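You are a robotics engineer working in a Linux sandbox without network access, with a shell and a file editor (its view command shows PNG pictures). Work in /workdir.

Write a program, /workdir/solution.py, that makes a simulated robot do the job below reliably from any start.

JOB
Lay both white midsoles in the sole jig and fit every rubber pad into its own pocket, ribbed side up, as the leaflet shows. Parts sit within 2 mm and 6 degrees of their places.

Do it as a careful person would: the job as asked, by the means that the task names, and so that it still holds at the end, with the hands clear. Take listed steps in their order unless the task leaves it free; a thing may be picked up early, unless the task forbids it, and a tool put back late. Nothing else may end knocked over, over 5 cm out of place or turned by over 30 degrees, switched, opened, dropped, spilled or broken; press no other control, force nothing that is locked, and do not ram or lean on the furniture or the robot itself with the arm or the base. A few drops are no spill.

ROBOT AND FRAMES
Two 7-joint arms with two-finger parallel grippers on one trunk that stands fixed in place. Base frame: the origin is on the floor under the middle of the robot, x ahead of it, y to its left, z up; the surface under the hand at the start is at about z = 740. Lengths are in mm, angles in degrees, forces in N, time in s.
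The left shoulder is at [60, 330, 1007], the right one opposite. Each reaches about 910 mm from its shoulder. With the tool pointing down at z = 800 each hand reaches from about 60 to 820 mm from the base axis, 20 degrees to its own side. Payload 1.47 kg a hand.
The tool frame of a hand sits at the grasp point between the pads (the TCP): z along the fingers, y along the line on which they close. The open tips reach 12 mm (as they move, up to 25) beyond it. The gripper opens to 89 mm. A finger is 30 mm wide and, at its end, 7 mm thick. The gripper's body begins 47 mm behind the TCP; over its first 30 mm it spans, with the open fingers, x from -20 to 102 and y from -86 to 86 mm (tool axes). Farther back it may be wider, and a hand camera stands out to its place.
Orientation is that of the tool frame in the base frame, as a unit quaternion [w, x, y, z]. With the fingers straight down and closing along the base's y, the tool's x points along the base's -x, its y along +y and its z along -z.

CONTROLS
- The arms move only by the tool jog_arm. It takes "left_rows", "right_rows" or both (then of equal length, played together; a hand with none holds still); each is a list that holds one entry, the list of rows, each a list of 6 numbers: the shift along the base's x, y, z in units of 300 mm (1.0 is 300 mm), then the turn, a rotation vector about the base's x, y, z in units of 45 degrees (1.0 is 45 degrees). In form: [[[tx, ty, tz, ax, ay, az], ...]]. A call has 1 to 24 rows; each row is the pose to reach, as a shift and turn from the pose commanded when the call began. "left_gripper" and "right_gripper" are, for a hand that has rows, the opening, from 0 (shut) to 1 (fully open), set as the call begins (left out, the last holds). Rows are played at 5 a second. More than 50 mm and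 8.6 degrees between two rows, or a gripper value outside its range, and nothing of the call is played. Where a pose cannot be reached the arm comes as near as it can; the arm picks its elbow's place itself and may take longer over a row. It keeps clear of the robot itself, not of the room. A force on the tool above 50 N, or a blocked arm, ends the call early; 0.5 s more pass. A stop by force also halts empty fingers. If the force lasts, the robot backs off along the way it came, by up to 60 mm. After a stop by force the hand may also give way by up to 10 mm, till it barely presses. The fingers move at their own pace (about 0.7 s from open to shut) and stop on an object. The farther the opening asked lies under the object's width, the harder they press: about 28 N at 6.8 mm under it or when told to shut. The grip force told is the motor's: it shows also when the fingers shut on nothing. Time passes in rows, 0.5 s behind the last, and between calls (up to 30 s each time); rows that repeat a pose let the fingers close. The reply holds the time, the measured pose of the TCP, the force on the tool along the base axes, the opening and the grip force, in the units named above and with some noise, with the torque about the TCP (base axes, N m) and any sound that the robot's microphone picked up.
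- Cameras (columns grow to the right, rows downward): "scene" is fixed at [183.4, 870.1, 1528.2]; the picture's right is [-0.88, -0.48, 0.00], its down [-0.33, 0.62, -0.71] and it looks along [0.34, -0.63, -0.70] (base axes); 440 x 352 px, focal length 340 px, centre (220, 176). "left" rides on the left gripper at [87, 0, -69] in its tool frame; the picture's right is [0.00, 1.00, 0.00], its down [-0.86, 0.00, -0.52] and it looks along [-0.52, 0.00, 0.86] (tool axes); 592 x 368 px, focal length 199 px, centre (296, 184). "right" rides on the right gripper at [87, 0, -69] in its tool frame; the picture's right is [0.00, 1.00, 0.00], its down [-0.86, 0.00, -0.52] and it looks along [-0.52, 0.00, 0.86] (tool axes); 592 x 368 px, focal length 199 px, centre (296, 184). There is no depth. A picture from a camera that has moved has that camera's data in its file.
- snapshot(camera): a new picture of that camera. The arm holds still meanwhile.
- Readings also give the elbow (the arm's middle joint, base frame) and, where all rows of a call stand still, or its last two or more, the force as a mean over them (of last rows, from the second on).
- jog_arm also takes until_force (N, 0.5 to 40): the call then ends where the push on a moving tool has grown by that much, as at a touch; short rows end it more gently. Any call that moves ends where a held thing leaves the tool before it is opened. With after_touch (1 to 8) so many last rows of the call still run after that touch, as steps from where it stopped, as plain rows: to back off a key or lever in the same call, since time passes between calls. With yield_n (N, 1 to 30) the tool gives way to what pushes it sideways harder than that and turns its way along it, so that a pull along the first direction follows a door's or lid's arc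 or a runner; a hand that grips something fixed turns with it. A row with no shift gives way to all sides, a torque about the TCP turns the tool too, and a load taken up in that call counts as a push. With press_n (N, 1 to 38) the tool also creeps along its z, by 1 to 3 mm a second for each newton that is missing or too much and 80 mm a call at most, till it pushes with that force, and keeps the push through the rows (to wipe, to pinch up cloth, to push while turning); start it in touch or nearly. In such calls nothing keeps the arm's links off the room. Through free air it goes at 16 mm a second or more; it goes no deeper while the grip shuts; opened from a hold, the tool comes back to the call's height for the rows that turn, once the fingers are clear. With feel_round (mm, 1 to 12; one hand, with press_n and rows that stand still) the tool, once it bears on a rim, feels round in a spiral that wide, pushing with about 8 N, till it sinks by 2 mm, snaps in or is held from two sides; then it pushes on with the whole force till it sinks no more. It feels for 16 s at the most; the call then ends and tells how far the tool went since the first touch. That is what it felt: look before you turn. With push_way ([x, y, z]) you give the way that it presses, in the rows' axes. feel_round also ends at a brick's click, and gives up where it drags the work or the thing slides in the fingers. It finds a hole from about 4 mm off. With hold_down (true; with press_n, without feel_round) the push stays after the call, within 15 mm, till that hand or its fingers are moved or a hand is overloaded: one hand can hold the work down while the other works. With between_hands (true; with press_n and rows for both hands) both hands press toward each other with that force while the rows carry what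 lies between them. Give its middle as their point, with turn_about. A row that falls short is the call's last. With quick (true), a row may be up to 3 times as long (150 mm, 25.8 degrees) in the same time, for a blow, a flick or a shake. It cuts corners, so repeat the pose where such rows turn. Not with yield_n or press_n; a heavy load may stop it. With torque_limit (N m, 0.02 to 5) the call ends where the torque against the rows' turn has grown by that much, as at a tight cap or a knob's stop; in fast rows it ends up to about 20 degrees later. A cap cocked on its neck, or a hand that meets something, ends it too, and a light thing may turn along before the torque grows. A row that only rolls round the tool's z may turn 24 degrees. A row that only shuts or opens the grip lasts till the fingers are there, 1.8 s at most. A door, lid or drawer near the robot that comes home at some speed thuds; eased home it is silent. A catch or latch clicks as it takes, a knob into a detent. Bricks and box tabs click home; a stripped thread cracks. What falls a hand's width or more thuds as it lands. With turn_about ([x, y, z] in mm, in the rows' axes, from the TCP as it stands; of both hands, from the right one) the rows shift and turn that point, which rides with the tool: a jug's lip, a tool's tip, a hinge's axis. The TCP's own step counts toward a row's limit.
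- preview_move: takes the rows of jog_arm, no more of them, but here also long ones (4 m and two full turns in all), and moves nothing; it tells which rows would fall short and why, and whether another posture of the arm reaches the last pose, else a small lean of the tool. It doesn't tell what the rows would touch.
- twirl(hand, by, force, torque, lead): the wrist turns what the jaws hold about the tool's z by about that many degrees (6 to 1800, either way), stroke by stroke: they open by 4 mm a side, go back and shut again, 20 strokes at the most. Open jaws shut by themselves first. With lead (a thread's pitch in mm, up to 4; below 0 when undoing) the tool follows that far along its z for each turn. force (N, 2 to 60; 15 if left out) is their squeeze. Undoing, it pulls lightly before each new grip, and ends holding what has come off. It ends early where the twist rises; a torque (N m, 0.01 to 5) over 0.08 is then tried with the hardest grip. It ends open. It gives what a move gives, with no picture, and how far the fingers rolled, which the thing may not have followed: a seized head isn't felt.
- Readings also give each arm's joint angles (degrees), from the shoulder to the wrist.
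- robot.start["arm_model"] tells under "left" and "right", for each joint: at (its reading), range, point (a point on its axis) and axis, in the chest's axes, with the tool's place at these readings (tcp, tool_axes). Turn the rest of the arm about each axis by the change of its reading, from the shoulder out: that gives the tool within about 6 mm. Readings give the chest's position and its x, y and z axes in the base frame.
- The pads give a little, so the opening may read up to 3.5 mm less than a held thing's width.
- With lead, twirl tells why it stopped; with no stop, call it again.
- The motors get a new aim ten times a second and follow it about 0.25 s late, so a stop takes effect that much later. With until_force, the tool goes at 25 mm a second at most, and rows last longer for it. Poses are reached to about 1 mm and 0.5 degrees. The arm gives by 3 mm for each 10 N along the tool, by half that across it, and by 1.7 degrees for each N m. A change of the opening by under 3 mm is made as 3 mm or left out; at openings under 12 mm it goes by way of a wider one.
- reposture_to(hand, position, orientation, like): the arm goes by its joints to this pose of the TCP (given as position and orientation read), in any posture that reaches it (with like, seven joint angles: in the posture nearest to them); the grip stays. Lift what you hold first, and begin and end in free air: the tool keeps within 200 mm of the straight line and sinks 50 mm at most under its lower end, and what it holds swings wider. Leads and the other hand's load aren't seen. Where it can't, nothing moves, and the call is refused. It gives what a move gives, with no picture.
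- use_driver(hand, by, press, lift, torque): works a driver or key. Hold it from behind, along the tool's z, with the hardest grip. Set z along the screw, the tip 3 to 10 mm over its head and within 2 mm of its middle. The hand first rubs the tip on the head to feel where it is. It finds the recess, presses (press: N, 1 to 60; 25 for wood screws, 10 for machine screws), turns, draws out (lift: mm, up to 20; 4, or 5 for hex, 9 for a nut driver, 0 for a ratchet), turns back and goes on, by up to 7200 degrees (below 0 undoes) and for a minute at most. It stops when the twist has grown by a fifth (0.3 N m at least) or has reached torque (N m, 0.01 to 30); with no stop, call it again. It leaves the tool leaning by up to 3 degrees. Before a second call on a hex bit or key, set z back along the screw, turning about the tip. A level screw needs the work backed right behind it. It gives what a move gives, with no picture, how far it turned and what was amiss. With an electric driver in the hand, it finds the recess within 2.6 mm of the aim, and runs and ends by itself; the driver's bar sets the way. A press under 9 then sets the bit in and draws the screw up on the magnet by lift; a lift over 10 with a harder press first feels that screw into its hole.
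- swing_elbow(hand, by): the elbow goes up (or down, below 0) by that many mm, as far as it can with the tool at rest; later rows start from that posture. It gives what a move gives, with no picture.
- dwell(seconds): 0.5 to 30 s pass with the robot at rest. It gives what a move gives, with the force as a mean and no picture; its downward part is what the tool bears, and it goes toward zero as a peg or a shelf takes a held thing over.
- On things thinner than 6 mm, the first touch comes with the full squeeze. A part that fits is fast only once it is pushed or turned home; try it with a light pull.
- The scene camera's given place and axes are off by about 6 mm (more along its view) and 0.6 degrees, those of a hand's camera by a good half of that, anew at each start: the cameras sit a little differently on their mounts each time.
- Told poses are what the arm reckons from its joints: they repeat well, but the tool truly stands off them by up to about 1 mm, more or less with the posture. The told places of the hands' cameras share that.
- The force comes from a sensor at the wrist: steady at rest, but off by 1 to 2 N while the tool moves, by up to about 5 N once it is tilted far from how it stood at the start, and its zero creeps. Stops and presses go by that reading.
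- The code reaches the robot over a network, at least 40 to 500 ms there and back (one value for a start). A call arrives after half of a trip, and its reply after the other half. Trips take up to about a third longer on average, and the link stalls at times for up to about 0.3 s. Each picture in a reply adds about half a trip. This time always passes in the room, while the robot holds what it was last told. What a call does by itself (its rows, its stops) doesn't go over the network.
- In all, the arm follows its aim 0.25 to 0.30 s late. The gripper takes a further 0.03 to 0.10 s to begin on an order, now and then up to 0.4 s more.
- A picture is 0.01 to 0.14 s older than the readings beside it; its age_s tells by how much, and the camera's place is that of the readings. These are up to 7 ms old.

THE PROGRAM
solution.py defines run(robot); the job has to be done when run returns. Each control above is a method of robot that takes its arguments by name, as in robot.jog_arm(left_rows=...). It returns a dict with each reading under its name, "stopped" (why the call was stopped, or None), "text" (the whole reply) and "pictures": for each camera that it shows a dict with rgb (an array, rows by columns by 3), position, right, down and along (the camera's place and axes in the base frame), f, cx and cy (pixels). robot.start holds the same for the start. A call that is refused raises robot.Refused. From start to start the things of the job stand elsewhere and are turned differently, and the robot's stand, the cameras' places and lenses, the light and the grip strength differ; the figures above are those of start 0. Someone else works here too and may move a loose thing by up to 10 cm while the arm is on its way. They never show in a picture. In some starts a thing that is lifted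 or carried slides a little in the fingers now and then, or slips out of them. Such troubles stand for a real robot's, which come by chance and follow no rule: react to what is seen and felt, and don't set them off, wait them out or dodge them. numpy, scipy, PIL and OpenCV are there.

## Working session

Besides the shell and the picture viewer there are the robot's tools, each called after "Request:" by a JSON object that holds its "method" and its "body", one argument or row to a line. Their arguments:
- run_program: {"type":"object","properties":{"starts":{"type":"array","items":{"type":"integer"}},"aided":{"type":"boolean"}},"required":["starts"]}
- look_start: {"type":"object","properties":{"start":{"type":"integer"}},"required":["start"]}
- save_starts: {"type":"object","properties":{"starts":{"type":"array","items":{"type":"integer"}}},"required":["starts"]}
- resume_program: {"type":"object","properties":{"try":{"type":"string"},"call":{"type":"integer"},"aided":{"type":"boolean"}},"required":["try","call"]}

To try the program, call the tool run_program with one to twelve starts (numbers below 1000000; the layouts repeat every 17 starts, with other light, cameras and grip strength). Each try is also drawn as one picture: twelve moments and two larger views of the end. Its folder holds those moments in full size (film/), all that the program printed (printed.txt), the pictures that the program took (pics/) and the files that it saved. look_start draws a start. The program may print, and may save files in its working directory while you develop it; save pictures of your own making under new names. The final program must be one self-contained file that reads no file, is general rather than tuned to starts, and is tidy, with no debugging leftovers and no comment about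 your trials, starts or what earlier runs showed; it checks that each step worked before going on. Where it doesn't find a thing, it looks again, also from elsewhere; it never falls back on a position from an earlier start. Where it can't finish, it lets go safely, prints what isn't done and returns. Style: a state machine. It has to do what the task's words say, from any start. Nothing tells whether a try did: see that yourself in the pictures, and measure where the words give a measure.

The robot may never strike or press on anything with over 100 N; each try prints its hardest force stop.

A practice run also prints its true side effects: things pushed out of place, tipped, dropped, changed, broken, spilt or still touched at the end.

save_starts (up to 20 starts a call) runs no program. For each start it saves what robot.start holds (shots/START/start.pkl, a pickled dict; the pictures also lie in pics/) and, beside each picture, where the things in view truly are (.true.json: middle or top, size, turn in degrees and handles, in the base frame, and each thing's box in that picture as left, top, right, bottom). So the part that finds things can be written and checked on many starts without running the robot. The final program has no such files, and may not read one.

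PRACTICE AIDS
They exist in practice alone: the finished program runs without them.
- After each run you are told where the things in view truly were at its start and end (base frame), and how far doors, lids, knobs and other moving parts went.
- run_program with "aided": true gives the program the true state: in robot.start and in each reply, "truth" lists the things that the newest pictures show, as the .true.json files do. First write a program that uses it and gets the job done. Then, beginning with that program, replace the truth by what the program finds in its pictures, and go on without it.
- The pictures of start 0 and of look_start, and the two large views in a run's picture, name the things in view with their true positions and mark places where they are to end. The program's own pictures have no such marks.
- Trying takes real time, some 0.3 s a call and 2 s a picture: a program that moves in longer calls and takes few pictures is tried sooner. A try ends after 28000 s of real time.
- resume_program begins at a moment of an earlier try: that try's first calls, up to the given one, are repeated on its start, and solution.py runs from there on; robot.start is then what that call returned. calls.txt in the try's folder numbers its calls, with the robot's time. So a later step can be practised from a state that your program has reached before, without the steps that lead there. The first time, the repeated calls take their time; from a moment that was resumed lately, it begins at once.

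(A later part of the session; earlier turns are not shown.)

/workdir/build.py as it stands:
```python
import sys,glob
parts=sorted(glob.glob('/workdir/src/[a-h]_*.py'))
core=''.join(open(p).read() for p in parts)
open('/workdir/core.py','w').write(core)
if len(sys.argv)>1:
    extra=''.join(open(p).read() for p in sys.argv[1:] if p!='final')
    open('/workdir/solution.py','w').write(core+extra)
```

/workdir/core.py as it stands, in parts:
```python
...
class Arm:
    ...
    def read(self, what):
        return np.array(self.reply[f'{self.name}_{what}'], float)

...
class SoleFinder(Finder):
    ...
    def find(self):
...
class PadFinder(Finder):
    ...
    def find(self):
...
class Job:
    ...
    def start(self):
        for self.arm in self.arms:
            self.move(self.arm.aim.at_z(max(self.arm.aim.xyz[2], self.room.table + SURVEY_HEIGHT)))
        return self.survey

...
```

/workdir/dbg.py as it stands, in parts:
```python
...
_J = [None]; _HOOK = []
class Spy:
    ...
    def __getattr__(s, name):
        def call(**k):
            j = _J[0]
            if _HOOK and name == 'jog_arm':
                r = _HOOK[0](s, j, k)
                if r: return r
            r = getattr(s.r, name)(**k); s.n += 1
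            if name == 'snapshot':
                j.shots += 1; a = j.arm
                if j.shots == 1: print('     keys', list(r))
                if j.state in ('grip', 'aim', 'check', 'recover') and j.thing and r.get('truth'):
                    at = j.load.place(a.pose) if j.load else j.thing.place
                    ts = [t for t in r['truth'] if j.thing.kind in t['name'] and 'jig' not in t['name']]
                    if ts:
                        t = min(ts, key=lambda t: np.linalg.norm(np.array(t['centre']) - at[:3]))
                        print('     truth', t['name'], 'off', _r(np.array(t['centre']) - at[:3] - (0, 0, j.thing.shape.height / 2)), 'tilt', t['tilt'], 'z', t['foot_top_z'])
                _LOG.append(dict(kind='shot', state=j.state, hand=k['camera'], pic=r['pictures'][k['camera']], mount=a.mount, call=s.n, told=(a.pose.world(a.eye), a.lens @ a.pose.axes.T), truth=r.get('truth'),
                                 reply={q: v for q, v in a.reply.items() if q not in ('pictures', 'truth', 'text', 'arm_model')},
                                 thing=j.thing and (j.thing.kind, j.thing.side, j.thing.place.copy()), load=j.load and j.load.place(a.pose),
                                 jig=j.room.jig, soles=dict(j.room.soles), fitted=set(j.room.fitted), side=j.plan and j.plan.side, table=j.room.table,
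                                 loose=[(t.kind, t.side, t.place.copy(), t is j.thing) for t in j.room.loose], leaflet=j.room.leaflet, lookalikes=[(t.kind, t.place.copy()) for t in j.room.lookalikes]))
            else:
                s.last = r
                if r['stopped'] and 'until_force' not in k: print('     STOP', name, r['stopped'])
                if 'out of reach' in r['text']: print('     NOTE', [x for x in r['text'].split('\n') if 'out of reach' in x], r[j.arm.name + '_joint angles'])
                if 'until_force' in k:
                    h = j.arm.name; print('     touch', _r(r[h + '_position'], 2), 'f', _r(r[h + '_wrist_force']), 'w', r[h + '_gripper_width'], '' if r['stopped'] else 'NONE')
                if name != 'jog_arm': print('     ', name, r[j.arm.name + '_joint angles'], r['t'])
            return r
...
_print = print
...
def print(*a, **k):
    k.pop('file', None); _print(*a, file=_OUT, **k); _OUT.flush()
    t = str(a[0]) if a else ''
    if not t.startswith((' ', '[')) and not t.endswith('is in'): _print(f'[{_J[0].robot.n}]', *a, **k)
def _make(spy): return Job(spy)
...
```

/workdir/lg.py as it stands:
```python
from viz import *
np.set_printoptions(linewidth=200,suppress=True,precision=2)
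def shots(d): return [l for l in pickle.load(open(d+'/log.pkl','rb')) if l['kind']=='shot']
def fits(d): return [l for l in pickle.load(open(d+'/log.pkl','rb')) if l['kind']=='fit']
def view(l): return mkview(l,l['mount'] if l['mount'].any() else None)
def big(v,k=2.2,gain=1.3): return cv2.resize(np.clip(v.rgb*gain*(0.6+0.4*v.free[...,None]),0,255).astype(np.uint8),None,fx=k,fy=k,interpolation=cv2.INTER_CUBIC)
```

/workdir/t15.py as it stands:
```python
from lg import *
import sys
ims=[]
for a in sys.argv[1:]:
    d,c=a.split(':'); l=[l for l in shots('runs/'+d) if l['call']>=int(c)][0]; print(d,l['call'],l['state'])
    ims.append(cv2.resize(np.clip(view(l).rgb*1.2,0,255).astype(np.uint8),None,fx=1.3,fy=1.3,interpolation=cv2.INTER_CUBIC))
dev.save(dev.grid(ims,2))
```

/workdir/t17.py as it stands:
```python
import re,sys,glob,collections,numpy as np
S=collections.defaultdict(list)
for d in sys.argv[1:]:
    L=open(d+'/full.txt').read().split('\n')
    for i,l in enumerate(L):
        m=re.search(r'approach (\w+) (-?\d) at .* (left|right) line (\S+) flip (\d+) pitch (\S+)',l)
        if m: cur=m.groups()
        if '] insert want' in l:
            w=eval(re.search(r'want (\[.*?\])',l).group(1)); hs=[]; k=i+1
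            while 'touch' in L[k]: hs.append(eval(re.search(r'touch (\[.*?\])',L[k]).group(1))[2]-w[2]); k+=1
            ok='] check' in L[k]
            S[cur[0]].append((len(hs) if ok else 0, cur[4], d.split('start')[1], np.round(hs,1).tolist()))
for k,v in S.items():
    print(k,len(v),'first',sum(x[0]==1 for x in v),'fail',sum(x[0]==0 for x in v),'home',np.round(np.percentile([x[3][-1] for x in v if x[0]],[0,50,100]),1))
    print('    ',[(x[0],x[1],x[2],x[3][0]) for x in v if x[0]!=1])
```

View /workdir/runs/025_start13/film.png

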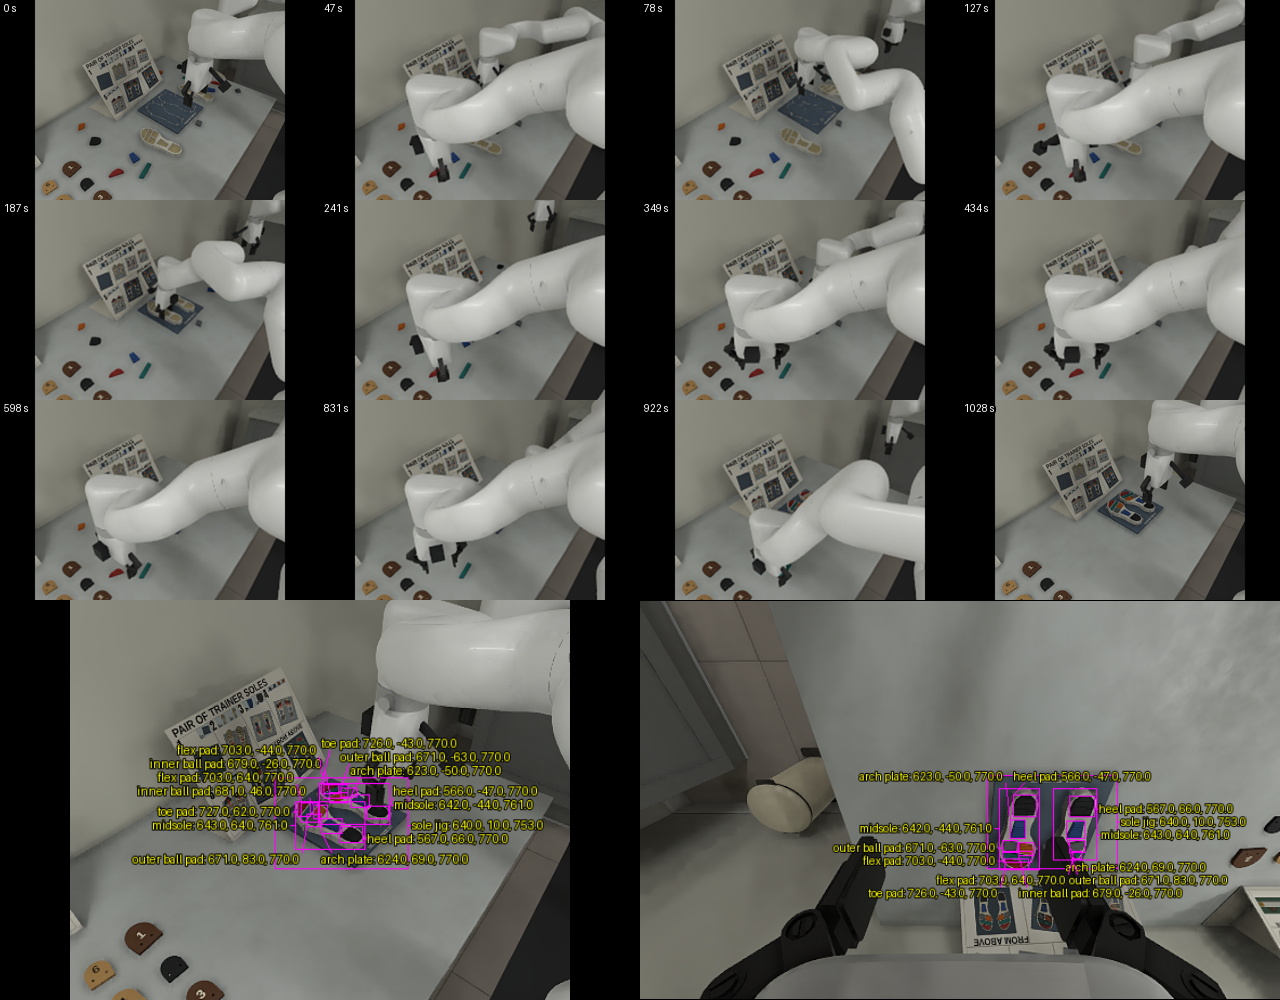

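```bash
cd /workdir && python build.py dbg.py && python - <<'E'
s=open('dbg.py').read()
s=s.replace("""    if not t.startswith((' ', '[')) and not t.endswith('is in'): _print(f'[{_J[0].robot.n}]', *a, **k)""","""    if not t.startswith((' ', '[')) and not t.endswith('is in'): _print(f'[{_J[0].robot.n}]', t.replace('hand stopped on its way', '').replace('; the commanded pose is now the measured one', '').replace('the held thing left the tool', 'SLIP'), **k)""")
s=s.replace("if 'out of reach' in r['text']:","if name == 'jog_arm' and 'out of reach' in r['text']:")
open('dbg.py','w').write(s)
E
python build.py dbg.py
```

```text
(no output)
```

Request:
{"method": "run_program", "body": {
  "starts": [17,18,19,20,21,22,23,28],
  "aided": true
}}

```text
start 17: the program ran to its end; ended at 897 s after 418 calls; force stops 0; side effects: none; picture: runs/026_start17/film.png
truly, at the start (base frame, mm): sole jig middle [590.0, 160.0, 753.0], turned -90.0 degrees; midsole middle [596.0, 399.0, 749.0], turned -91.0 degrees; heel pad middle [743.0, 335.0, 745.0], turned 177.0 degrees; arch plate middle [451.0, 467.0, 745.0], turned -98.0 degrees; inner ball pad middle [855.0, -191.0, 745.0], turned -113.0 degrees; outer ball pad middle [522.0, 590.0, 745.0], turned 97.0 degrees; flex pad middle [681.0, -231.0, 745.0], turned 11.0 degrees; toe pad middle [536.0, 523.0, 745.0], turned -37.0 degrees; midsole middle [615.0, -32.0, 749.0], turned -97.0 degrees; heel pad middle [706.0, -142.0, 745.0], turned -112.0 degrees; arch plate middle [457.0, -59.0, 745.0], turned -91.0 degrees; inner ball pad middle [750.0, 405.0, 745.0], turned 122.0 degrees; outer ball pad middle [778.0, -110.0, 745.0], turned 101.0 degrees; flex pad middle [322.0, 522.0, 745.0],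 turned 160.0 degrees; toe pad middle [485.0, -160.0, 745.0], turned 137.0 degrees
truly, at the end (base frame, mm): sole jig middle [590.0, 160.0, 753.0], turned -90.0 degrees; midsole middle [593.0, 213.0, 761.0], turned -89.0 degrees; heel pad middle [517.0, 214.0, 770.0], turned -89.0 degrees; arch plate middle [574.0, 218.0, 770.0], turned -89.0 degrees; inner ball pad middle [632.0, 196.0, 770.0], turned -89.0 degrees; outer ball pad middle [623.0, 232.0, 770.0], turned -89.0 degrees; flex pad middle [654.0, 214.0, 770.0], turned -90.0 degrees; toe pad middle [678.0, 214.0, 770.0], turned -90.0 degrees; midsole middle [593.0, 105.0, 761.0], turned -90.0 degrees; heel pad middle [518.0, 103.0, 770.0], turned -90.0 degrees; arch plate middle [574.0, 99.0, 770.0], turned -90.0 degrees; inner ball pad middle [631.0, 123.0, 770.0], turned -90.0 degrees; outer ball pad middle [622.0, 86.0, 770.0], turned -89.0 degrees; flex pad middle [654.0, 104.0, 770.0], turned -90.0 degrees; toe pad middle [677.0, 106.0, 770.0], turned -90.0 degrees
[418] All parts are in their places.

start 18: the program ran to its end; ended at 841 s after 473 calls; force stops 1, the hardest at 50 N; side effects: none; picture: runs/026_start18/film.png
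truly, at the start (base frame, mm): sole jig middle [590.0, 10.0, 753.0], turned -90.0 degrees; midsole middle [562.0, 200.0, 749.0], turned -79.0 degrees; heel pad middle [715.0, 206.0, 745.0], turned -13.0 degrees; arch plate middle [702.0, 308.0, 745.0], turned 170.0 degrees; inner ball pad middle [619.0, -333.0, 745.0], turned -120.0 degrees; outer ball pad middle [597.0, 344.0, 745.0], turned 62.0 degrees; flex pad middle [704.0, -361.0, 745.0], turned 23.0 degrees; toe pad middle [363.0, 187.0, 745.0], turned 69.0 degrees; midsole middle [611.0, -176.0, 749.0], turned -95.0 degrees; heel pad middle [765.0, -276.0, 745.0], turned 96.0 degrees; arch plate middle [550.0, -283.0, 745.0], turned -58.0 degrees; inner ball pad middle [442.0, 354.0, 745.0], turned -91.0 degrees; outer ball pad middle [755.0, -11.0, 745.0], turned 160.0 degrees; flex pad middle [768.0, 319.0, 745.0], turned -79.0 degrees; toe pad middle [889.0, -348.0, 745.0], turned 83.0 degrees
truly, at the end (base frame, mm): sole jig middle [590.0, 10.0, 753.0], turned -90.0 degrees; midsole middle [593.0, 64.0, 761.0], turned -89.0 degrees; heel pad middle [517.0, 65.0, 770.0], turned -90.0 degrees; arch plate middle [573.0, 69.0, 770.0], turned -89.0 degrees; inner ball pad middle [630.0, 46.0, 770.0], turned -89.0 degrees; outer ball pad middle [621.0, 83.0, 770.0], turned -90.0 degrees; flex pad middle [653.0, 65.0, 770.0], turned -90.0 degrees; toe pad middle [676.0, 65.0, 770.0], turned -89.0 degrees; midsole middle [591.0, -44.0, 761.0], turned -90.0 degrees; heel pad middle [515.0, -46.0, 770.0], turned -90.0 degrees; arch plate middle [571.0, -50.0, 770.0], turned -90.0 degrees; inner ball pad middle [628.0, -26.0, 770.0], turned -89.0 degrees; outer ball pad middle [619.0, -63.0, 770.0],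 turned -90.0 degrees; flex pad middle [652.0, -45.0, 770.0], turned -90.0 degrees; toe pad middle [675.0, -44.0, 770.0], turned -90.0 degrees
[204] grip: the outer is not between the fingers as it should be
[207] locate: no outer where one was expected
[412] insert: the flex does not go into its seat
[473] All parts are in their places.

start 19: the program ran to its end; ended at 696 s after 377 calls; force stops 0; side effects: none; picture: runs/026_start19/film.png
truly, at the start (base frame, mm): sole jig middle [590.0, 110.0, 753.0], turned -90.0 degrees; midsole middle [590.0, 302.0, 749.0], turned -93.0 degrees; heel pad middle [636.0, 399.0, 745.0], turned 22.0 degrees; arch plate middle [522.0, 514.0, 745.0], turned -96.0 degrees; inner ball pad middle [380.0, 127.0, 745.0], turned 28.0 degrees; outer ball pad middle [743.0, 338.0, 745.0], turned -128.0 degrees; flex pad middle [563.0, -281.0, 745.0], turned -7.0 degrees; toe pad middle [600.0, 543.0, 745.0], turned 37.0 degrees; midsole middle [478.0, -93.0, 749.0], turned -89.0 degrees; heel pad middle [409.0, -247.0, 745.0], turned -34.0 degrees; arch plate middle [635.0, -132.0, 745.0], turned -57.0 degrees; inner ball pad middle [750.0, 424.0, 745.0], turned 42.0 degrees; outer ball pad middle [757.0, -161.0, 745.0], turned 38.0 degrees; flex pad middle [327.0, 282.0, 745.0], turned 147.0 degrees; toe pad middle [893.0, -174.0, 745.0], turned -143.0 degrees
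truly, at the end (base frame, mm): sole jig middle [590.0, 110.0, 753.0], turned -90.0 degrees; midsole middle [593.0, 164.0, 761.0], turned -90.0 degrees; heel pad middle [518.0, 166.0, 770.0], turned -90.0 degrees; arch plate middle [574.0, 170.0, 770.0], turned -90.0 degrees; inner ball pad middle [631.0, 146.0, 770.0], turned -90.0 degrees; outer ball pad middle [622.0, 183.0, 770.0], turned -90.0 degrees; flex pad middle [654.0, 165.0, 770.0], turned -90.0 degrees; toe pad middle [678.0, 164.0, 770.0], turned -90.0 degrees; midsole middle [593.0, 55.0, 761.0], turned -89.0 degrees; heel pad middle [517.0, 53.0, 770.0], turned -89.0 degrees; arch plate middle [574.0, 49.0, 770.0], turned -89.0 degrees; inner ball pad middle [631.0, 74.0, 770.0], turned -89.0 degrees; outer ball pad middle [622.0, 36.0, 770.0], turned -89.0 degrees; flex pad middle [654.0, 55.0, 770.0], turned -89.0 degrees; toe pad middle [677.0, 57.0, 770.0], turned -89.0 degrees
[377] All parts are in their places.

start 20: the program ran to its end; ended at 839 s after 448 calls; force stops 0; side effects: none; picture: runs/026_start20/film.png
truly, at the start (base frame, mm): sole jig middle [590.0, 160.0, 753.0], turned -90.0 degrees; midsole middle [608.0, 340.0, 749.0], turned -94.0 degrees; heel pad middle [595.0, 474.0, 745.0], turned 156.0 degrees; arch plate middle [489.0, 475.0, 745.0], turned 17.0 degrees; inner ball pad middle [812.0, -92.0, 745.0], turned 128.0 degrees; outer ball pad middle [355.0, 389.0, 745.0], turned 25.0 degrees; flex pad middle [710.0, -132.0, 745.0], turned 2.0 degrees; toe pad middle [613.0, 601.0, 745.0], turned 69.0 degrees; midsole middle [497.0, -30.0, 749.0], turned -86.0 degrees; heel pad middle [713.0, -208.0, 745.0], turned -59.0 degrees;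 arch plate middle [494.0, -136.0, 745.0], turned -95.0 degrees; inner ball pad middle [448.0, 589.0, 745.0], turned -67.0 degrees; outer ball pad middle [425.0, -147.0, 745.0], turned 134.0 degrees; flex pad middle [785.0, 516.0, 745.0], turned 152.0 degrees; toe pad middle [608.0, -170.0, 745.0], turned -93.0 degrees
truly, at the end (base frame, mm): sole jig middle [590.0, 160.0, 753.0], turned -90.0 degrees; midsole middle [592.0, 214.0, 761.0], turned -90.0 degrees; heel pad middle [516.0, 216.0, 770.0], turned -90.0 degrees; arch plate middle [573.0, 219.0, 770.0], turned -90.0 degrees; inner ball pad middle [629.0, 195.0, 770.0], turned -92.0 degrees; outer ball pad middle [621.0, 233.0, 770.0], turned -90.0 degrees; flex pad middle [653.0, 214.0, 770.0], turned -90.0 degrees; toe pad middle [676.0, 212.0, 770.0], turned -91.0 degrees; midsole middle [593.0, 106.0, 761.0], turned -90.0 degrees; heel pad middle [517.0, 105.0, 770.0], turned -90.0 degrees; arch plate middle [574.0, 100.0, 770.0], turned -90.0 degrees; inner ball pad middle [631.0, 124.0, 770.0], turned -90.0 degrees; outer ball pad middle [622.0, 86.0, 770.0], turned -90.0 degrees; flex pad middle [654.0, 106.0, 770.0], turned -91.0 degrees; toe pad middle [678.0, 106.0, 770.0], turned -90.0 degrees
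[155] locate: no heel where one was expected
[448] All parts are in their places.

start 21: the program ran to its end; ended at 824 s after 397 calls; force stops 0; side effects: none; picture: runs/026_start21/film.png
truly, at the start (base frame, mm): sole jig middle [590.0, -40.0, 753.0], turned -90.0 degrees; midsole middle [594.0, 197.0, 749.0], turned -99.0 degrees; heel pad middle [822.0, 382.0, 745.0], turned 14.0 degrees; arch plate middle [679.0, 314.0, 745.0], turned -136.0 degrees; inner ball pad middle [584.0, -337.0, 745.0], turned 23.0 degrees; outer ball pad middle [379.0, 161.0, 745.0], turned 44.0 degrees; flex pad middle [634.0, -396.0, 745.0], turned -2.0 degrees; toe pad middle [599.0, 372.0, 745.0], turned 131.0 degrees; midsole middle [590.0, -224.0, 749.0], turned -94.0 degrees; heel pad middle [770.0, -425.0, 745.0], turned 113.0 degrees; arch plate middle [424.0, -281.0, 745.0], turned -92.0 degrees; inner ball pad middle [793.0, 248.0, 745.0], turned -32.0 degrees; outer ball pad middle [343.0, -134.0, 745.0], turned -150.0 degrees; flex pad middle [406.0, 314.0, 745.0], turned -173.0 degrees; toe pad middle [466.0, -385.0, 745.0], turned 139.0 degrees; leaflet middle [856.0, -27.0, 873.0], turned -98.0 degrees
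truly, at the end (base frame, mm): sole jig middle [590.0, -40.0, 753.0], turned -90.0 degrees; midsole middle [593.0, 14.0, 761.0], turned -90.0 degrees; heel pad middle [517.0, 16.0, 770.0], turned -90.0 degrees; arch plate middle [574.0, 20.0, 770.0], turned -90.0 degrees; inner ball pad middle [631.0, -4.0, 770.0], turned -91.0 degrees; outer ball pad middle [622.0, 33.0, 770.0], turned -90.0 degrees; flex pad middle [654.0, 15.0, 770.0], turned -91.0 degrees; toe pad middle [677.0, 14.0, 770.0], turned -91.0 degrees; midsole middle [593.0, -94.0, 761.0], turned -90.0 degrees; heel pad middle [518.0, -95.0, 770.0], turned -90.0 degrees; arch plate middle [574.0, -100.0, 770.0], turned -90.0 degrees; inner ball pad middle [631.0, -77.0, 770.0], turned -89.0 degrees; outer ball pad middle [622.0, -114.0, 770.0], turned -89.0 degrees; flex pad middle [654.0, -95.0, 770.0], turned -90.0 degrees; toe pad middle [678.0, -93.0, 770.0], turned -89.0 degrees; leaflet middle [856.0, -27.0, 873.0], turned -98.0 degrees
[397] All parts are in their places.

start 22: the program ran to its end; ended at 815 s after 420 calls; force stops 0; side effects: none; picture: runs/026_start22/film.png
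truly, at the start (base frame, mm): sole jig middle [590.0, -40.0, 753.0], turned -90.0 degrees; midsole middle [528.0, 178.0, 749.0], turned -92.0 degrees; heel pad middle [654.0, 263.0, 745.0], turned -177.0 degrees; arch plate middle [767.0, 377.0, 745.0], turned -23.0 degrees; inner ball pad middle [410.0, -355.0, 745.0], turned -144.0 degrees; outer ball pad middle [685.0, 384.0, 745.0], turned 69.0 degrees; flex pad middle [671.0, -429.0, 745.0], turned 7.0 degrees; toe pad middle [421.0, 334.0, 745.0], turned 19.0 degrees; midsole middle [549.0, -226.0, 749.0], turned -95.0 degrees; heel pad middle [873.0, -391.0, 745.0], turned -79.0 degrees; arch plate middle [513.0, -364.0, 745.0], turned -83.0 degrees; inner ball pad middle [676.0, 155.0, 745.0], turned 133.0 degrees; outer ball pad middle [819.0, -301.0, 745.0], turned 123.0 degrees; flex pad middle [413.0, 417.0, 745.0], turned -155.0 degrees; toe pad middle [605.0, -326.0, 745.0], turned -55.0 degrees
truly, at the end (base frame, mm): sole jig middle [590.0, -40.0, 753.0], turned -90.0 degrees; midsole middle [592.0, 14.0, 761.0], turned -90.0 degrees; heel pad middle [517.0, 15.0, 770.0], turned -90.0 degrees; arch plate middle [573.0, 19.0, 770.0], turned -90.0 degrees; inner ball pad middle [630.0, -4.0, 770.0], turned -90.0 degrees; outer ball pad middle [621.0, 33.0, 770.0], turned -90.0 degrees; flex pad middle [653.0, 14.0, 770.0], turned -90.0 degrees; toe pad middle [677.0, 14.0, 770.0], turned -91.0 degrees; midsole middle [593.0, -94.0, 761.0], turned -90.0 degrees; heel pad middle [517.0, -95.0, 770.0], turned -90.0 degrees; arch plate middle [575.0, -100.0, 770.0], turned -91.0 degrees; inner ball pad middle [632.0, -76.0, 770.0], turned -90.0 degrees; outer ball pad middle [623.0, -114.0,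 770.0], turned -89.0 degrees; flex pad middle [654.0, -95.0, 770.0], turned -90.0 degrees; toe pad middle [677.0, -95.0, 770.0], turned -90.0 degrees
[78] approach: the sole is no longer where it was
[185] aim: the heel has slid in the fingers
[420] All parts are in their places.

start 23: the program ran to its end; ended at 982 s after 436 calls; force stops 0; side effects: none; picture: runs/026_start23/film.png
truly, at the start (base frame, mm): sole jig middle [627.0, 130.0, 753.0], turned -174.0 degrees; midsole middle [324.0, 331.0, 749.0], turned -9.0 degrees; heel pad middle [663.0, 436.0, 745.0], turned 84.0 degrees; arch plate middle [765.0, 412.0, 745.0], turned 151.0 degrees; inner ball pad middle [564.0, -261.0, 745.0], turned -18.0 degrees; outer ball pad middle [663.0, 321.0, 745.0], turned -79.0 degrees; flex pad middle [588.0, -188.0, 745.0], turned 29.0 degrees; toe pad middle [432.0, 109.0, 745.0], turned 64.0 degrees; midsole middle [602.0, -86.0, 749.0], turned -97.0 degrees; heel pad middle [796.0, -215.0, 745.0], turned 32.0 degrees; arch plate middle [441.0, -114.0, 745.0], turned -95.0 degrees; inner ball pad middle [506.0, 452.0, 745.0], turned 42.0 degrees; outer ball pad middle [317.0, -93.0, 745.0], turned -103.0 degrees; flex pad middle [850.0, 396.0, 745.0], turned 159.0 degrees; toe pad middle [678.0, -182.0, 745.0], turned -34.0 degrees
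truly, at the end (base frame, mm): sole jig middle [627.0, 130.0, 753.0], turned -174.0 degrees; midsole middle [682.0, 135.0, 761.0], turned -174.0 degrees; heel pad middle [565.0, 199.0, 770.0], turned -174.0 degrees; arch plate middle [685.0, 155.0, 770.0], turned -174.0 degrees; inner ball pad middle [668.0, 96.0, 770.0], turned -174.0 degrees; outer ball pad middle [704.0, 109.0, 770.0], turned -174.0 degrees; flex pad middle [689.0, 74.0, 770.0], turned -174.0 degrees; toe pad middle [690.0, 51.0, 770.0], turned -174.0 degrees; midsole middle [574.0, 123.0, 761.0], turned -174.0 degrees; heel pad middle [676.0, 211.0, 770.0], turned -174.0 degrees; arch plate middle [566.0, 142.0, 770.0], turned -174.0 degrees; inner ball pad middle [596.0, 86.0, 770.0], turned -173.0 degrees; outer ball pad middle [558.0, 92.0, 770.0], turned -174.0 degrees; flex pad middle [580.0, 63.0, 770.0], turned -174.0 degrees; toe pad middle [583.0, 40.0, 770.0], turned -174.0 degrees
[104] locate: no arch where one was expected
[436] All parts are in their places.

start 28: the program ran to its end; ended at 942 s after 425 calls; force stops 0; side effects: none; picture: runs/026_start28/film.png
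truly, at the start (base frame, mm): sole jig middle [590.0, -40.0, 753.0], turned -90.0 degrees; midsole middle [512.0, 182.0, 749.0], turned -85.0 degrees; heel pad middle [390.0, 42.0, 745.0], turned 60.0 degrees; arch plate middle [705.0, 132.0, 745.0], turned -124.0 degrees; inner ball pad middle [901.0, -300.0, 745.0], turned 122.0 degrees; outer ball pad middle [408.0, 271.0, 745.0], turned -10.0 degrees; flex pad middle [657.0, -422.0, 745.0], turned 9.0 degrees; toe pad middle [530.0, 353.0, 745.0], turned 120.0 degrees; midsole middle [508.0, -234.0, 749.0], turned -100.0 degrees; heel pad middle [506.0, -414.0, 745.0], turned 153.0 degrees; arch plate middle [470.0, -331.0, 745.0], turned -90.0 degrees; inner ball pad middle [803.0, 237.0, 745.0], turned 68.0 degrees; outer ball pad middle [664.0, -279.0, 745.0], turned 163.0 degrees; flex pad middle [702.0, 223.0, 745.0], turned -115.0 degrees; toe pad middle [339.0, -404.0, 745.0], turned -88.0 degrees
truly, at the end (base frame, mm): sole jig middle [590.0, -40.0, 753.0], turned -90.0 degrees; midsole middle [593.0, 15.0, 761.0], turned -90.0 degrees; heel pad middle [516.0, 16.0, 770.0], turned -90.0 degrees; arch plate middle [573.0, 20.0, 770.0], turned -89.0 degrees; inner ball pad middle [631.0, -3.0, 770.0], turned -90.0 degrees; outer ball pad middle [621.0, 34.0, 770.0], turned -90.0 degrees; flex pad middle [653.0, 15.0, 770.0], turned -90.0 degrees; toe pad middle [676.0, 15.0, 770.0], turned -90.0 degrees; midsole middle [593.0, -94.0, 761.0], turned -90.0 degrees; heel pad middle [517.0, -95.0, 770.0], turned -91.0 degrees; arch plate middle [574.0, -100.0, 770.0], turned -90.0 degrees; inner ball pad middle [631.0, -76.0, 770.0], turned -90.0 degrees; outer ball pad middle [622.0, -114.0, 770.0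], turned -90.0 degrees; flex pad middle [654.0, -94.0, 770.0], turned -91.0 degrees; toe pad middle [678.0, -93.0, 770.0], turned -90.0 degrees
[303] aim: the toe has slid in the fingers
[425] All parts are in their places.
```

```bash
cd /workdir && grep -n -B12 -A12 "STOP" runs/026_start18/full.txt | cut -c1-230; echo; grep -n -B22 -A3 "does not go" runs/026_start18/full.txt | cut -c1-200; grep -c NOTE runs/026*/full.txt
```

```text
315-      reposture_to [-17.5, -4.3, -1.1, 124.9, 0.3, 59.0, 139.7] 691.8
316-     fit approach q 0.94 n 208 mis 0.09 d [1.2, 0.1, -0.0, 0.5, 0.0, -0.0]
317-[385 t=698] grip 
318-     touch [521.5, -196.5, 766.2] f [0.6, -0.4, -0.2] w 28.8 
319-     truth flex pad off [-0.7, 0.3, 0.1] tilt 1 z [740.0, 750.0]
320-     fit fit_held q 0.94 n 81 mis 0.08 d [0.7, 0.9, -0.0, -0.1, 0.0, 0.0]
321-[390 t=705] carry 
322-[393 t=712] aim 
323-     truth flex pad off [-0.2, 1.0, -1.4] tilt 1 z [784.0, 794.0]
324-     fit fit_held q 0.91 n 81 mis 0.12 d [-0.0, -0.0, 0.0, -0.0, -0.0, 0.0]
325-     fit refit_sole q 0.99 n 126 mis 0.04 d [-0.1, 0.1, 0.0, 0.0, -0.0, 0.0]
326-[394 t=712] insert want [654.54, 65.67, 796.42] tilt 0 w 15.6
327-     touch [655.0, 65.7, 800.9] f [0.8, -0.3, 0.4] w 15.6 
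328-     touch [655.1, 65.6, 800.5] f [-2.2, 1.6, 9.9] w 15.6 NONE
329-     touch [654.2, 66.8, 801.7] f [0.1, -0.2, 0.2] w 15.6 
330-     touch [654.7, 65.9, 800.4] f [-2.4, 0.6, 9.8] w 15.6 NONE
331-     touch [654.8, 64.7, 801.6] f [0.3, 0.1, 0.2] w 15.6 
332-     touch [654.9, 64.3, 800.8] f [-0.1, 0.6, 1.3] w 15.6 
333-     touch [654.0, 65.6, 800.9] f [0.5, 0.1, 0.6] w 15.6 
334-     touch [654.2, 65.9, 800.5] f [-1.3, 0.9, 9.5] w 15.6 NONE
335-     touch [655.8, 66.1, 802.9] f [0.1, -0.1, 0.6] w 15.6 
336-     touch [655.0, 65.9, 802.6] f [1.1, -0.8, 0.3] w 15.6 
337:insert: the flex does not go into its seat
338-[412 t=738] recover 
339-[414 t=740] carry 
340-      swing_elbow [11.6, 45.8, 17.9, 77.4, -15.4, 59.0, -43.1] 742.1
runs/026_start17/full.txt:0
runs/026_start18/full.txt:0
runs/026_start19/full.txt:0
runs/026_start20/full.txt:0
runs/026_start21/full.txt:0
runs/026_start22/full.txt:0
runs/026_start23/full.txt:0
runs/026_start28/full.txt:0
```

```bash
cd /workdir && sed -n '/^\[19[0-9] /,/^\[22[5-9] /p' runs/026_start18/full.txt | cut -c1-200 | head -30; grep -n -A26 "does not go" runs/026_start18/full.txt | cut -c1-200 | tail -20; sed -n 306,315p runs/026_start18/full.txt | cut -c1-200; python t17.py runs/026* 2>&1 | tail -3
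```

```text
[190 t=337] check 
     truth outer ball pad off [22.9, -262.3, 25.1] tilt 0 z [765.0, 775.0]
     fit refit_sole q 0.92 n 323 mis 0.1 d [0.1, -0.1, 0.0, 0.1, 0.0, 0.0]
     fit shows_seated q 0.99 n 139 mis 0.05 d [-0.4, -0.1, 0.0, 0.7, -0.0, -0.0]
outer +1 is in
[194 t=341] choose 
[194 t=341] locate 
[196 t=344] approach outer -1 at [752.7, -8.8, 739.9, 159.4, -0.0, -0.0] left line -104 w 27.0 flip 180 pitch -15 depth 8.0 -> None [640.0, -155.7, 739.9, 145.5, -0.0, -0.0]
     fit approach q 1.0 n 139 mis 0.04 d [2.6, -2.0, -0.0, 0.1, -0.0, 0.0]
[198 t=347] grip 
     touch [755.6, -9.5, 768.4] f [0.1, 0.0, 0.5] w 39.1 
grip: the outer is not between the fingers as it should be
[204 t=357] recover 
[205 t=358] choose 
[205 t=358] locate 
locate: no outer where one was expected
[207 t=361] recover 
[208 t=362] choose 
[208 t=362] survey 
[227 t=395] calibrate 
344-[421 t=754] choose 
345-[421 t=754] locate 
346-[423 t=757] approach flex 1 at [660.2, 204.9, 739.9, -77.3, 0.0, 0.0] left line 104 w 16.3 flip 180 pitch 0 depth 3.3 -> 1 [654.3, 64.6, 764.9, 270.4, 0.0, 0.0]
347-     fit approach q 1.0 n 208 mis 0.01 d [-0.3, -0.1, 0.0, -0.2, -0.0, 0.0]
348-[425 t=759] grip 
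349-     touch [659.8, 204.9, 765.9] f [0.4, -0.2, 0.1] w 28.3 
350-     truth flex pad off [0.1, 0.2, 0.1] tilt 1 z [740.0, 751.0]
351-     fit fit_held q 0.85 n 84 mis 0.15 d [0.2, -0.7, -0.0, -0.1, 0.0, 0.0]
352-[430 t=766] carry 
353-[432 t=769] aim 
354-     truth flex pad off [-0.2, 0.2, -0.6] tilt 1 z [785.0, 796.0]
355-     fit fit_held q 0.96 n 83 mis 0.1 d [-0.0, -0.0, 0.0, -0.0, -0.0, 0.0]
356-     fit refit_sole q 0.94 n 114 mis 0.06 d [-2.0, 0.1, 0.0, 0.1, -0.0, 0.0]
357-[433 t=769] insert want [652.54, 66.02, 797.47] tilt 0 w 15.6
358-     touch [652.9, 66.0, 800.9] f [0.6, -0.2, 0.8] w 15.6 
359-[435 t=772] check 
360-     touch [652.9, 64.5, 800.2] f [0.5, -0.2, 0.6] w 0.0 
361-     truth flex pad off [-6.9, -139.8, 25.1] tilt 0 z [765.0, 775.0]
362-     fit refit_sole q 0.99 n 108 mis 0.06 d [1.7, -0.4, 0.0, 0.3, 0.0, -0.0]
363-     fit shows_seated q 1.0 n 208 mis 0.03 d [-0.3, -0.3, 0.0, -0.0, -0.0, 0.0]
[368 t=663] grip 
     touch [703.1, -360.1, 764.2] f [0.5, -0.1, 0.5] w 28.3 
[372 t=670] carry 
[374 t=674] lay_down 
     touch [520.1, -195.5, 783.3] f [0.2, -0.3, 0.1] w 15.6 NONE
     touch [519.7, -196.1, 766.6] f [0.1, -0.2, 0.3] w 15.6 
[378 t=684] choose 
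[378 t=684] locate 
[380 t=686] approach flex 1 at [520.5, -196.5, 739.9, 41.5, -0.0, 0.0] left line 104 w 16.3 flip 180 pitch 0 depth 3.3 -> 1 [654.4, 64.4, 764.9, 270.4, 0.0, 0.0]
      reposture_to [-17.5, -4.3, -1.1, 124.9, 0.3, 59.0, 139.7] 691.8
    S[cur[0]].append((len(hs) if ok else 0, cur[4], d.split('start')[1], np.round(hs,1).tolist()))
      ^^^
NameError: name 'cur' is not defined. Did you mean: 'chr'?
```

```bash
cd /workdir && cat > solution.py <<'E'
def run(robot):
    t=robot.start['text']; print(t[:t.find('right_position')][:700]); print(t[t.find('chest axes'):][:400]); print(robot.start['stopped'])
E
sed -n 196,207p runs/026_start18/calls.txt; python t15.py 026_start18:196 026_start18:198 026_start18:207 026_start18:210
```

```text
196 343.8 s snapshot
197 347.4 s jog_arm
198 347.5 s snapshot
199 348.9 s jog_arm
200 351.7 s jog_arm
201 352.8 s jog_arm
202 354.4 s jog_arm
203 356.0 s jog_arm
204 357.2 s jog_arm
205 358.2 s jog_arm
206 360.6 s jog_arm
207 360.7 s snapshot
026_start18 196 locate
026_start18 198 approach
026_start18 207 locate
026_start18 211 survey
```

View /workdir/m1.png

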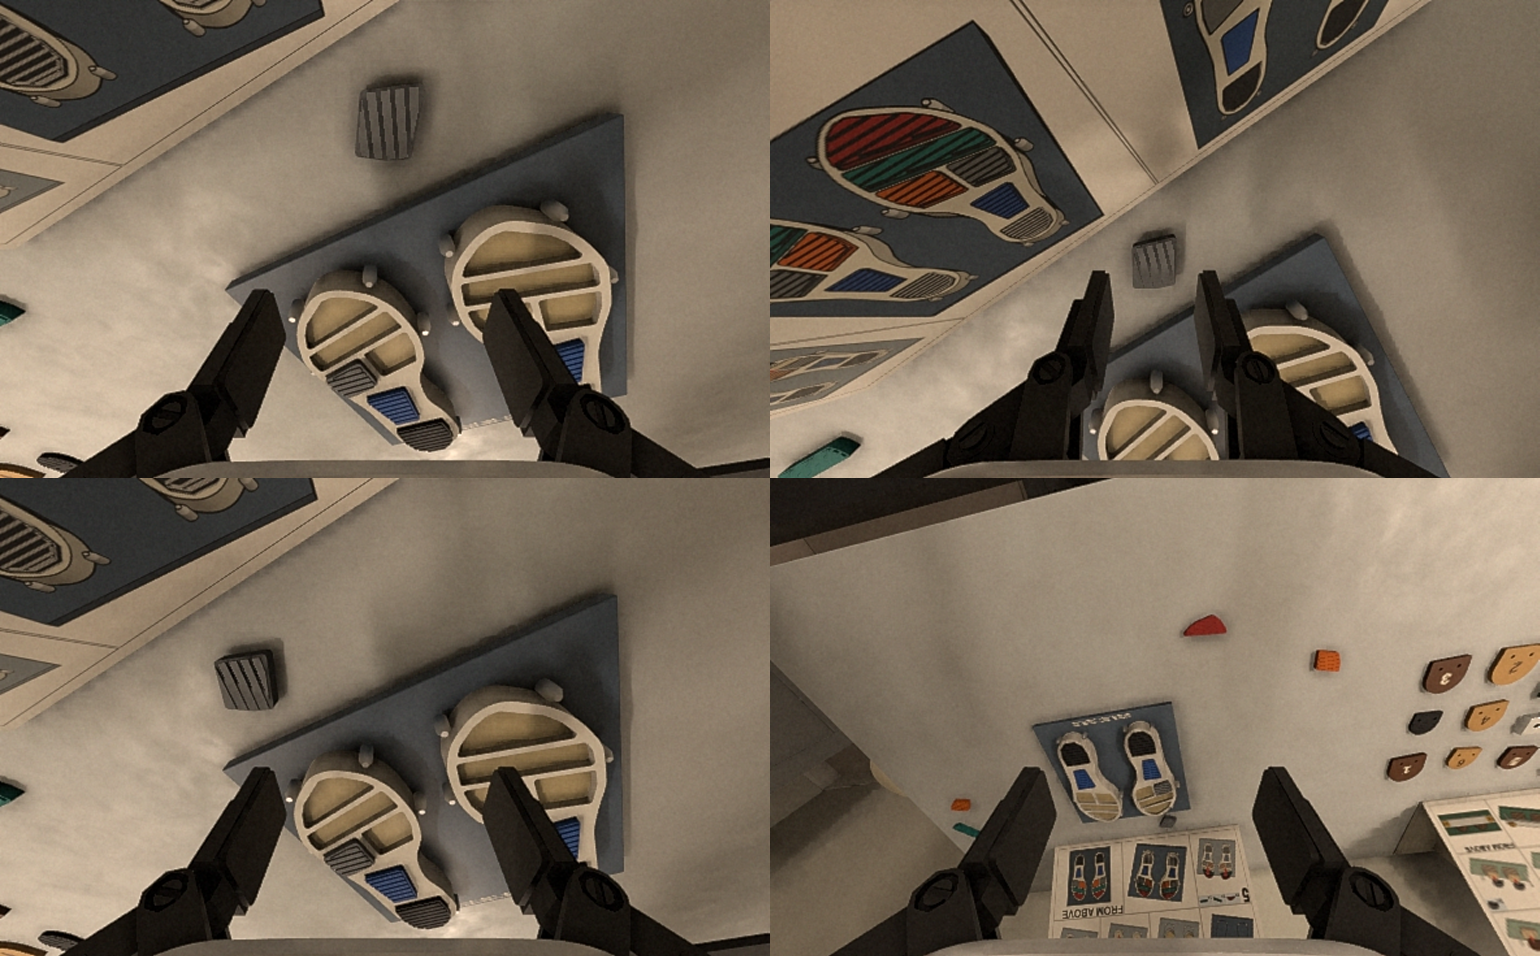

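Request:
{"method": "resume_program", "body": {
  "try": "026_start18",
  "call": 200
}}

```text
start 18: the program ran to its end; ended at 352 s after 0 calls; force stops 0; side effects: none; picture: runs/027_start18/film.png
truly, at the start (base frame, mm): sole jig middle [590.0, 10.0, 753.0], turned -90.0 degrees; midsole middle [562.0, 200.0, 749.0], turned -79.0 degrees; heel pad middle [715.0, 206.0, 745.0], turned -13.0 degrees; arch plate middle [702.0, 308.0, 745.0], turned 170.0 degrees; inner ball pad middle [619.0, -333.0, 745.0], turned -120.0 degrees; outer ball pad middle [597.0, 344.0, 745.0], turned 62.0 degrees; flex pad middle [704.0, -361.0, 745.0], turned 23.0 degrees; toe pad middle [363.0, 187.0, 745.0], turned 69.0 degrees; midsole middle [611.0, -176.0, 749.0], turned -95.0 degrees; heel pad middle [765.0, -276.0, 745.0], turned 96.0 degrees; arch plate middle [550.0, -283.0, 745.0], turned -58.0 degrees; inner ball pad middle [442.0, 354.0, 745.0], turned -91.0 degrees; outer ball pad middle [755.0, -11.0, 745.0], turned 160.0 degrees; flex pad middle [768.0, 319.0, 745.0], turned -79.0 degrees; toe pad middle [889.0, -348.0, 745.0], turned 83.0 degrees
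truly, at the end (base frame, mm): sole jig middle [590.0, 10.0, 753.0], turned -90.0 degrees; midsole middle [593.0, 64.0, 761.0], turned -90.0 degrees; heel pad middle [517.0, 66.0, 770.0], turned -90.0 degrees; arch plate middle [573.0, 70.0, 770.0], turned -90.0 degrees; inner ball pad middle [619.0, -333.0, 745.0], turned -120.0 degrees; outer ball pad middle [621.0, 82.0, 770.0], turned -90.0 degrees; flex pad middle [704.0, -361.0, 745.0], turned 23.0 degrees; toe pad middle [363.0, 187.0, 745.0], turned 69.0 degrees; midsole middle [593.0, -45.0, 761.0], turned -90.0 degrees; heel pad middle [517.0, -46.0, 770.0], turned -90.0 degrees; arch plate middle [573.0, -51.0, 770.0], turned -90.0 degrees; inner ball pad middle [442.0, 354.0, 745.0], turned -91.0 degrees; outer ball pad middle [753.0, 72.0, 745.0], turned 162.0 degrees; flex pad middle [768.0, 319.0, 745.0], turned -79.0 degrees; toe pad middle [889.0, -348.0, 745.0], turned 83.0 degrees; leaflet middle [889.0, 10.0, 873.0], turned -90.0 degrees
t: 351.7
left_position: [755.7, -9.6, 768.3]
left_orientation: [0.039, 0.947, -0.291, 0.126]
left_wrist_force: [0.1, 0.0, 0.5]
left_wrist_torque: [-0.01, 0.05, 0.01]
left_gripper_width: 39.1
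left_gripper_force: 0.0
left_joint angles: [23.5, 69.8, 4.6, 44.8, -2.2, 50.4, -8.5]
left_elbow: [327.1, 209.1, 1059.0]

chest axes: [[1.0, 0.0, 0.0], [0.0, 1.0, 0.0], [0.0, 0.0, 1.0]]
stopped in row 11 (left hand): the force on the tool changed by as much as was asked; the commanded pose now lies on the row's line, as far along as the tool got
stopped in row 11 (left hand): the force on the tool changed by as much as was asked; the commanded pose now lies on the row's line, as far along as the tool got
```

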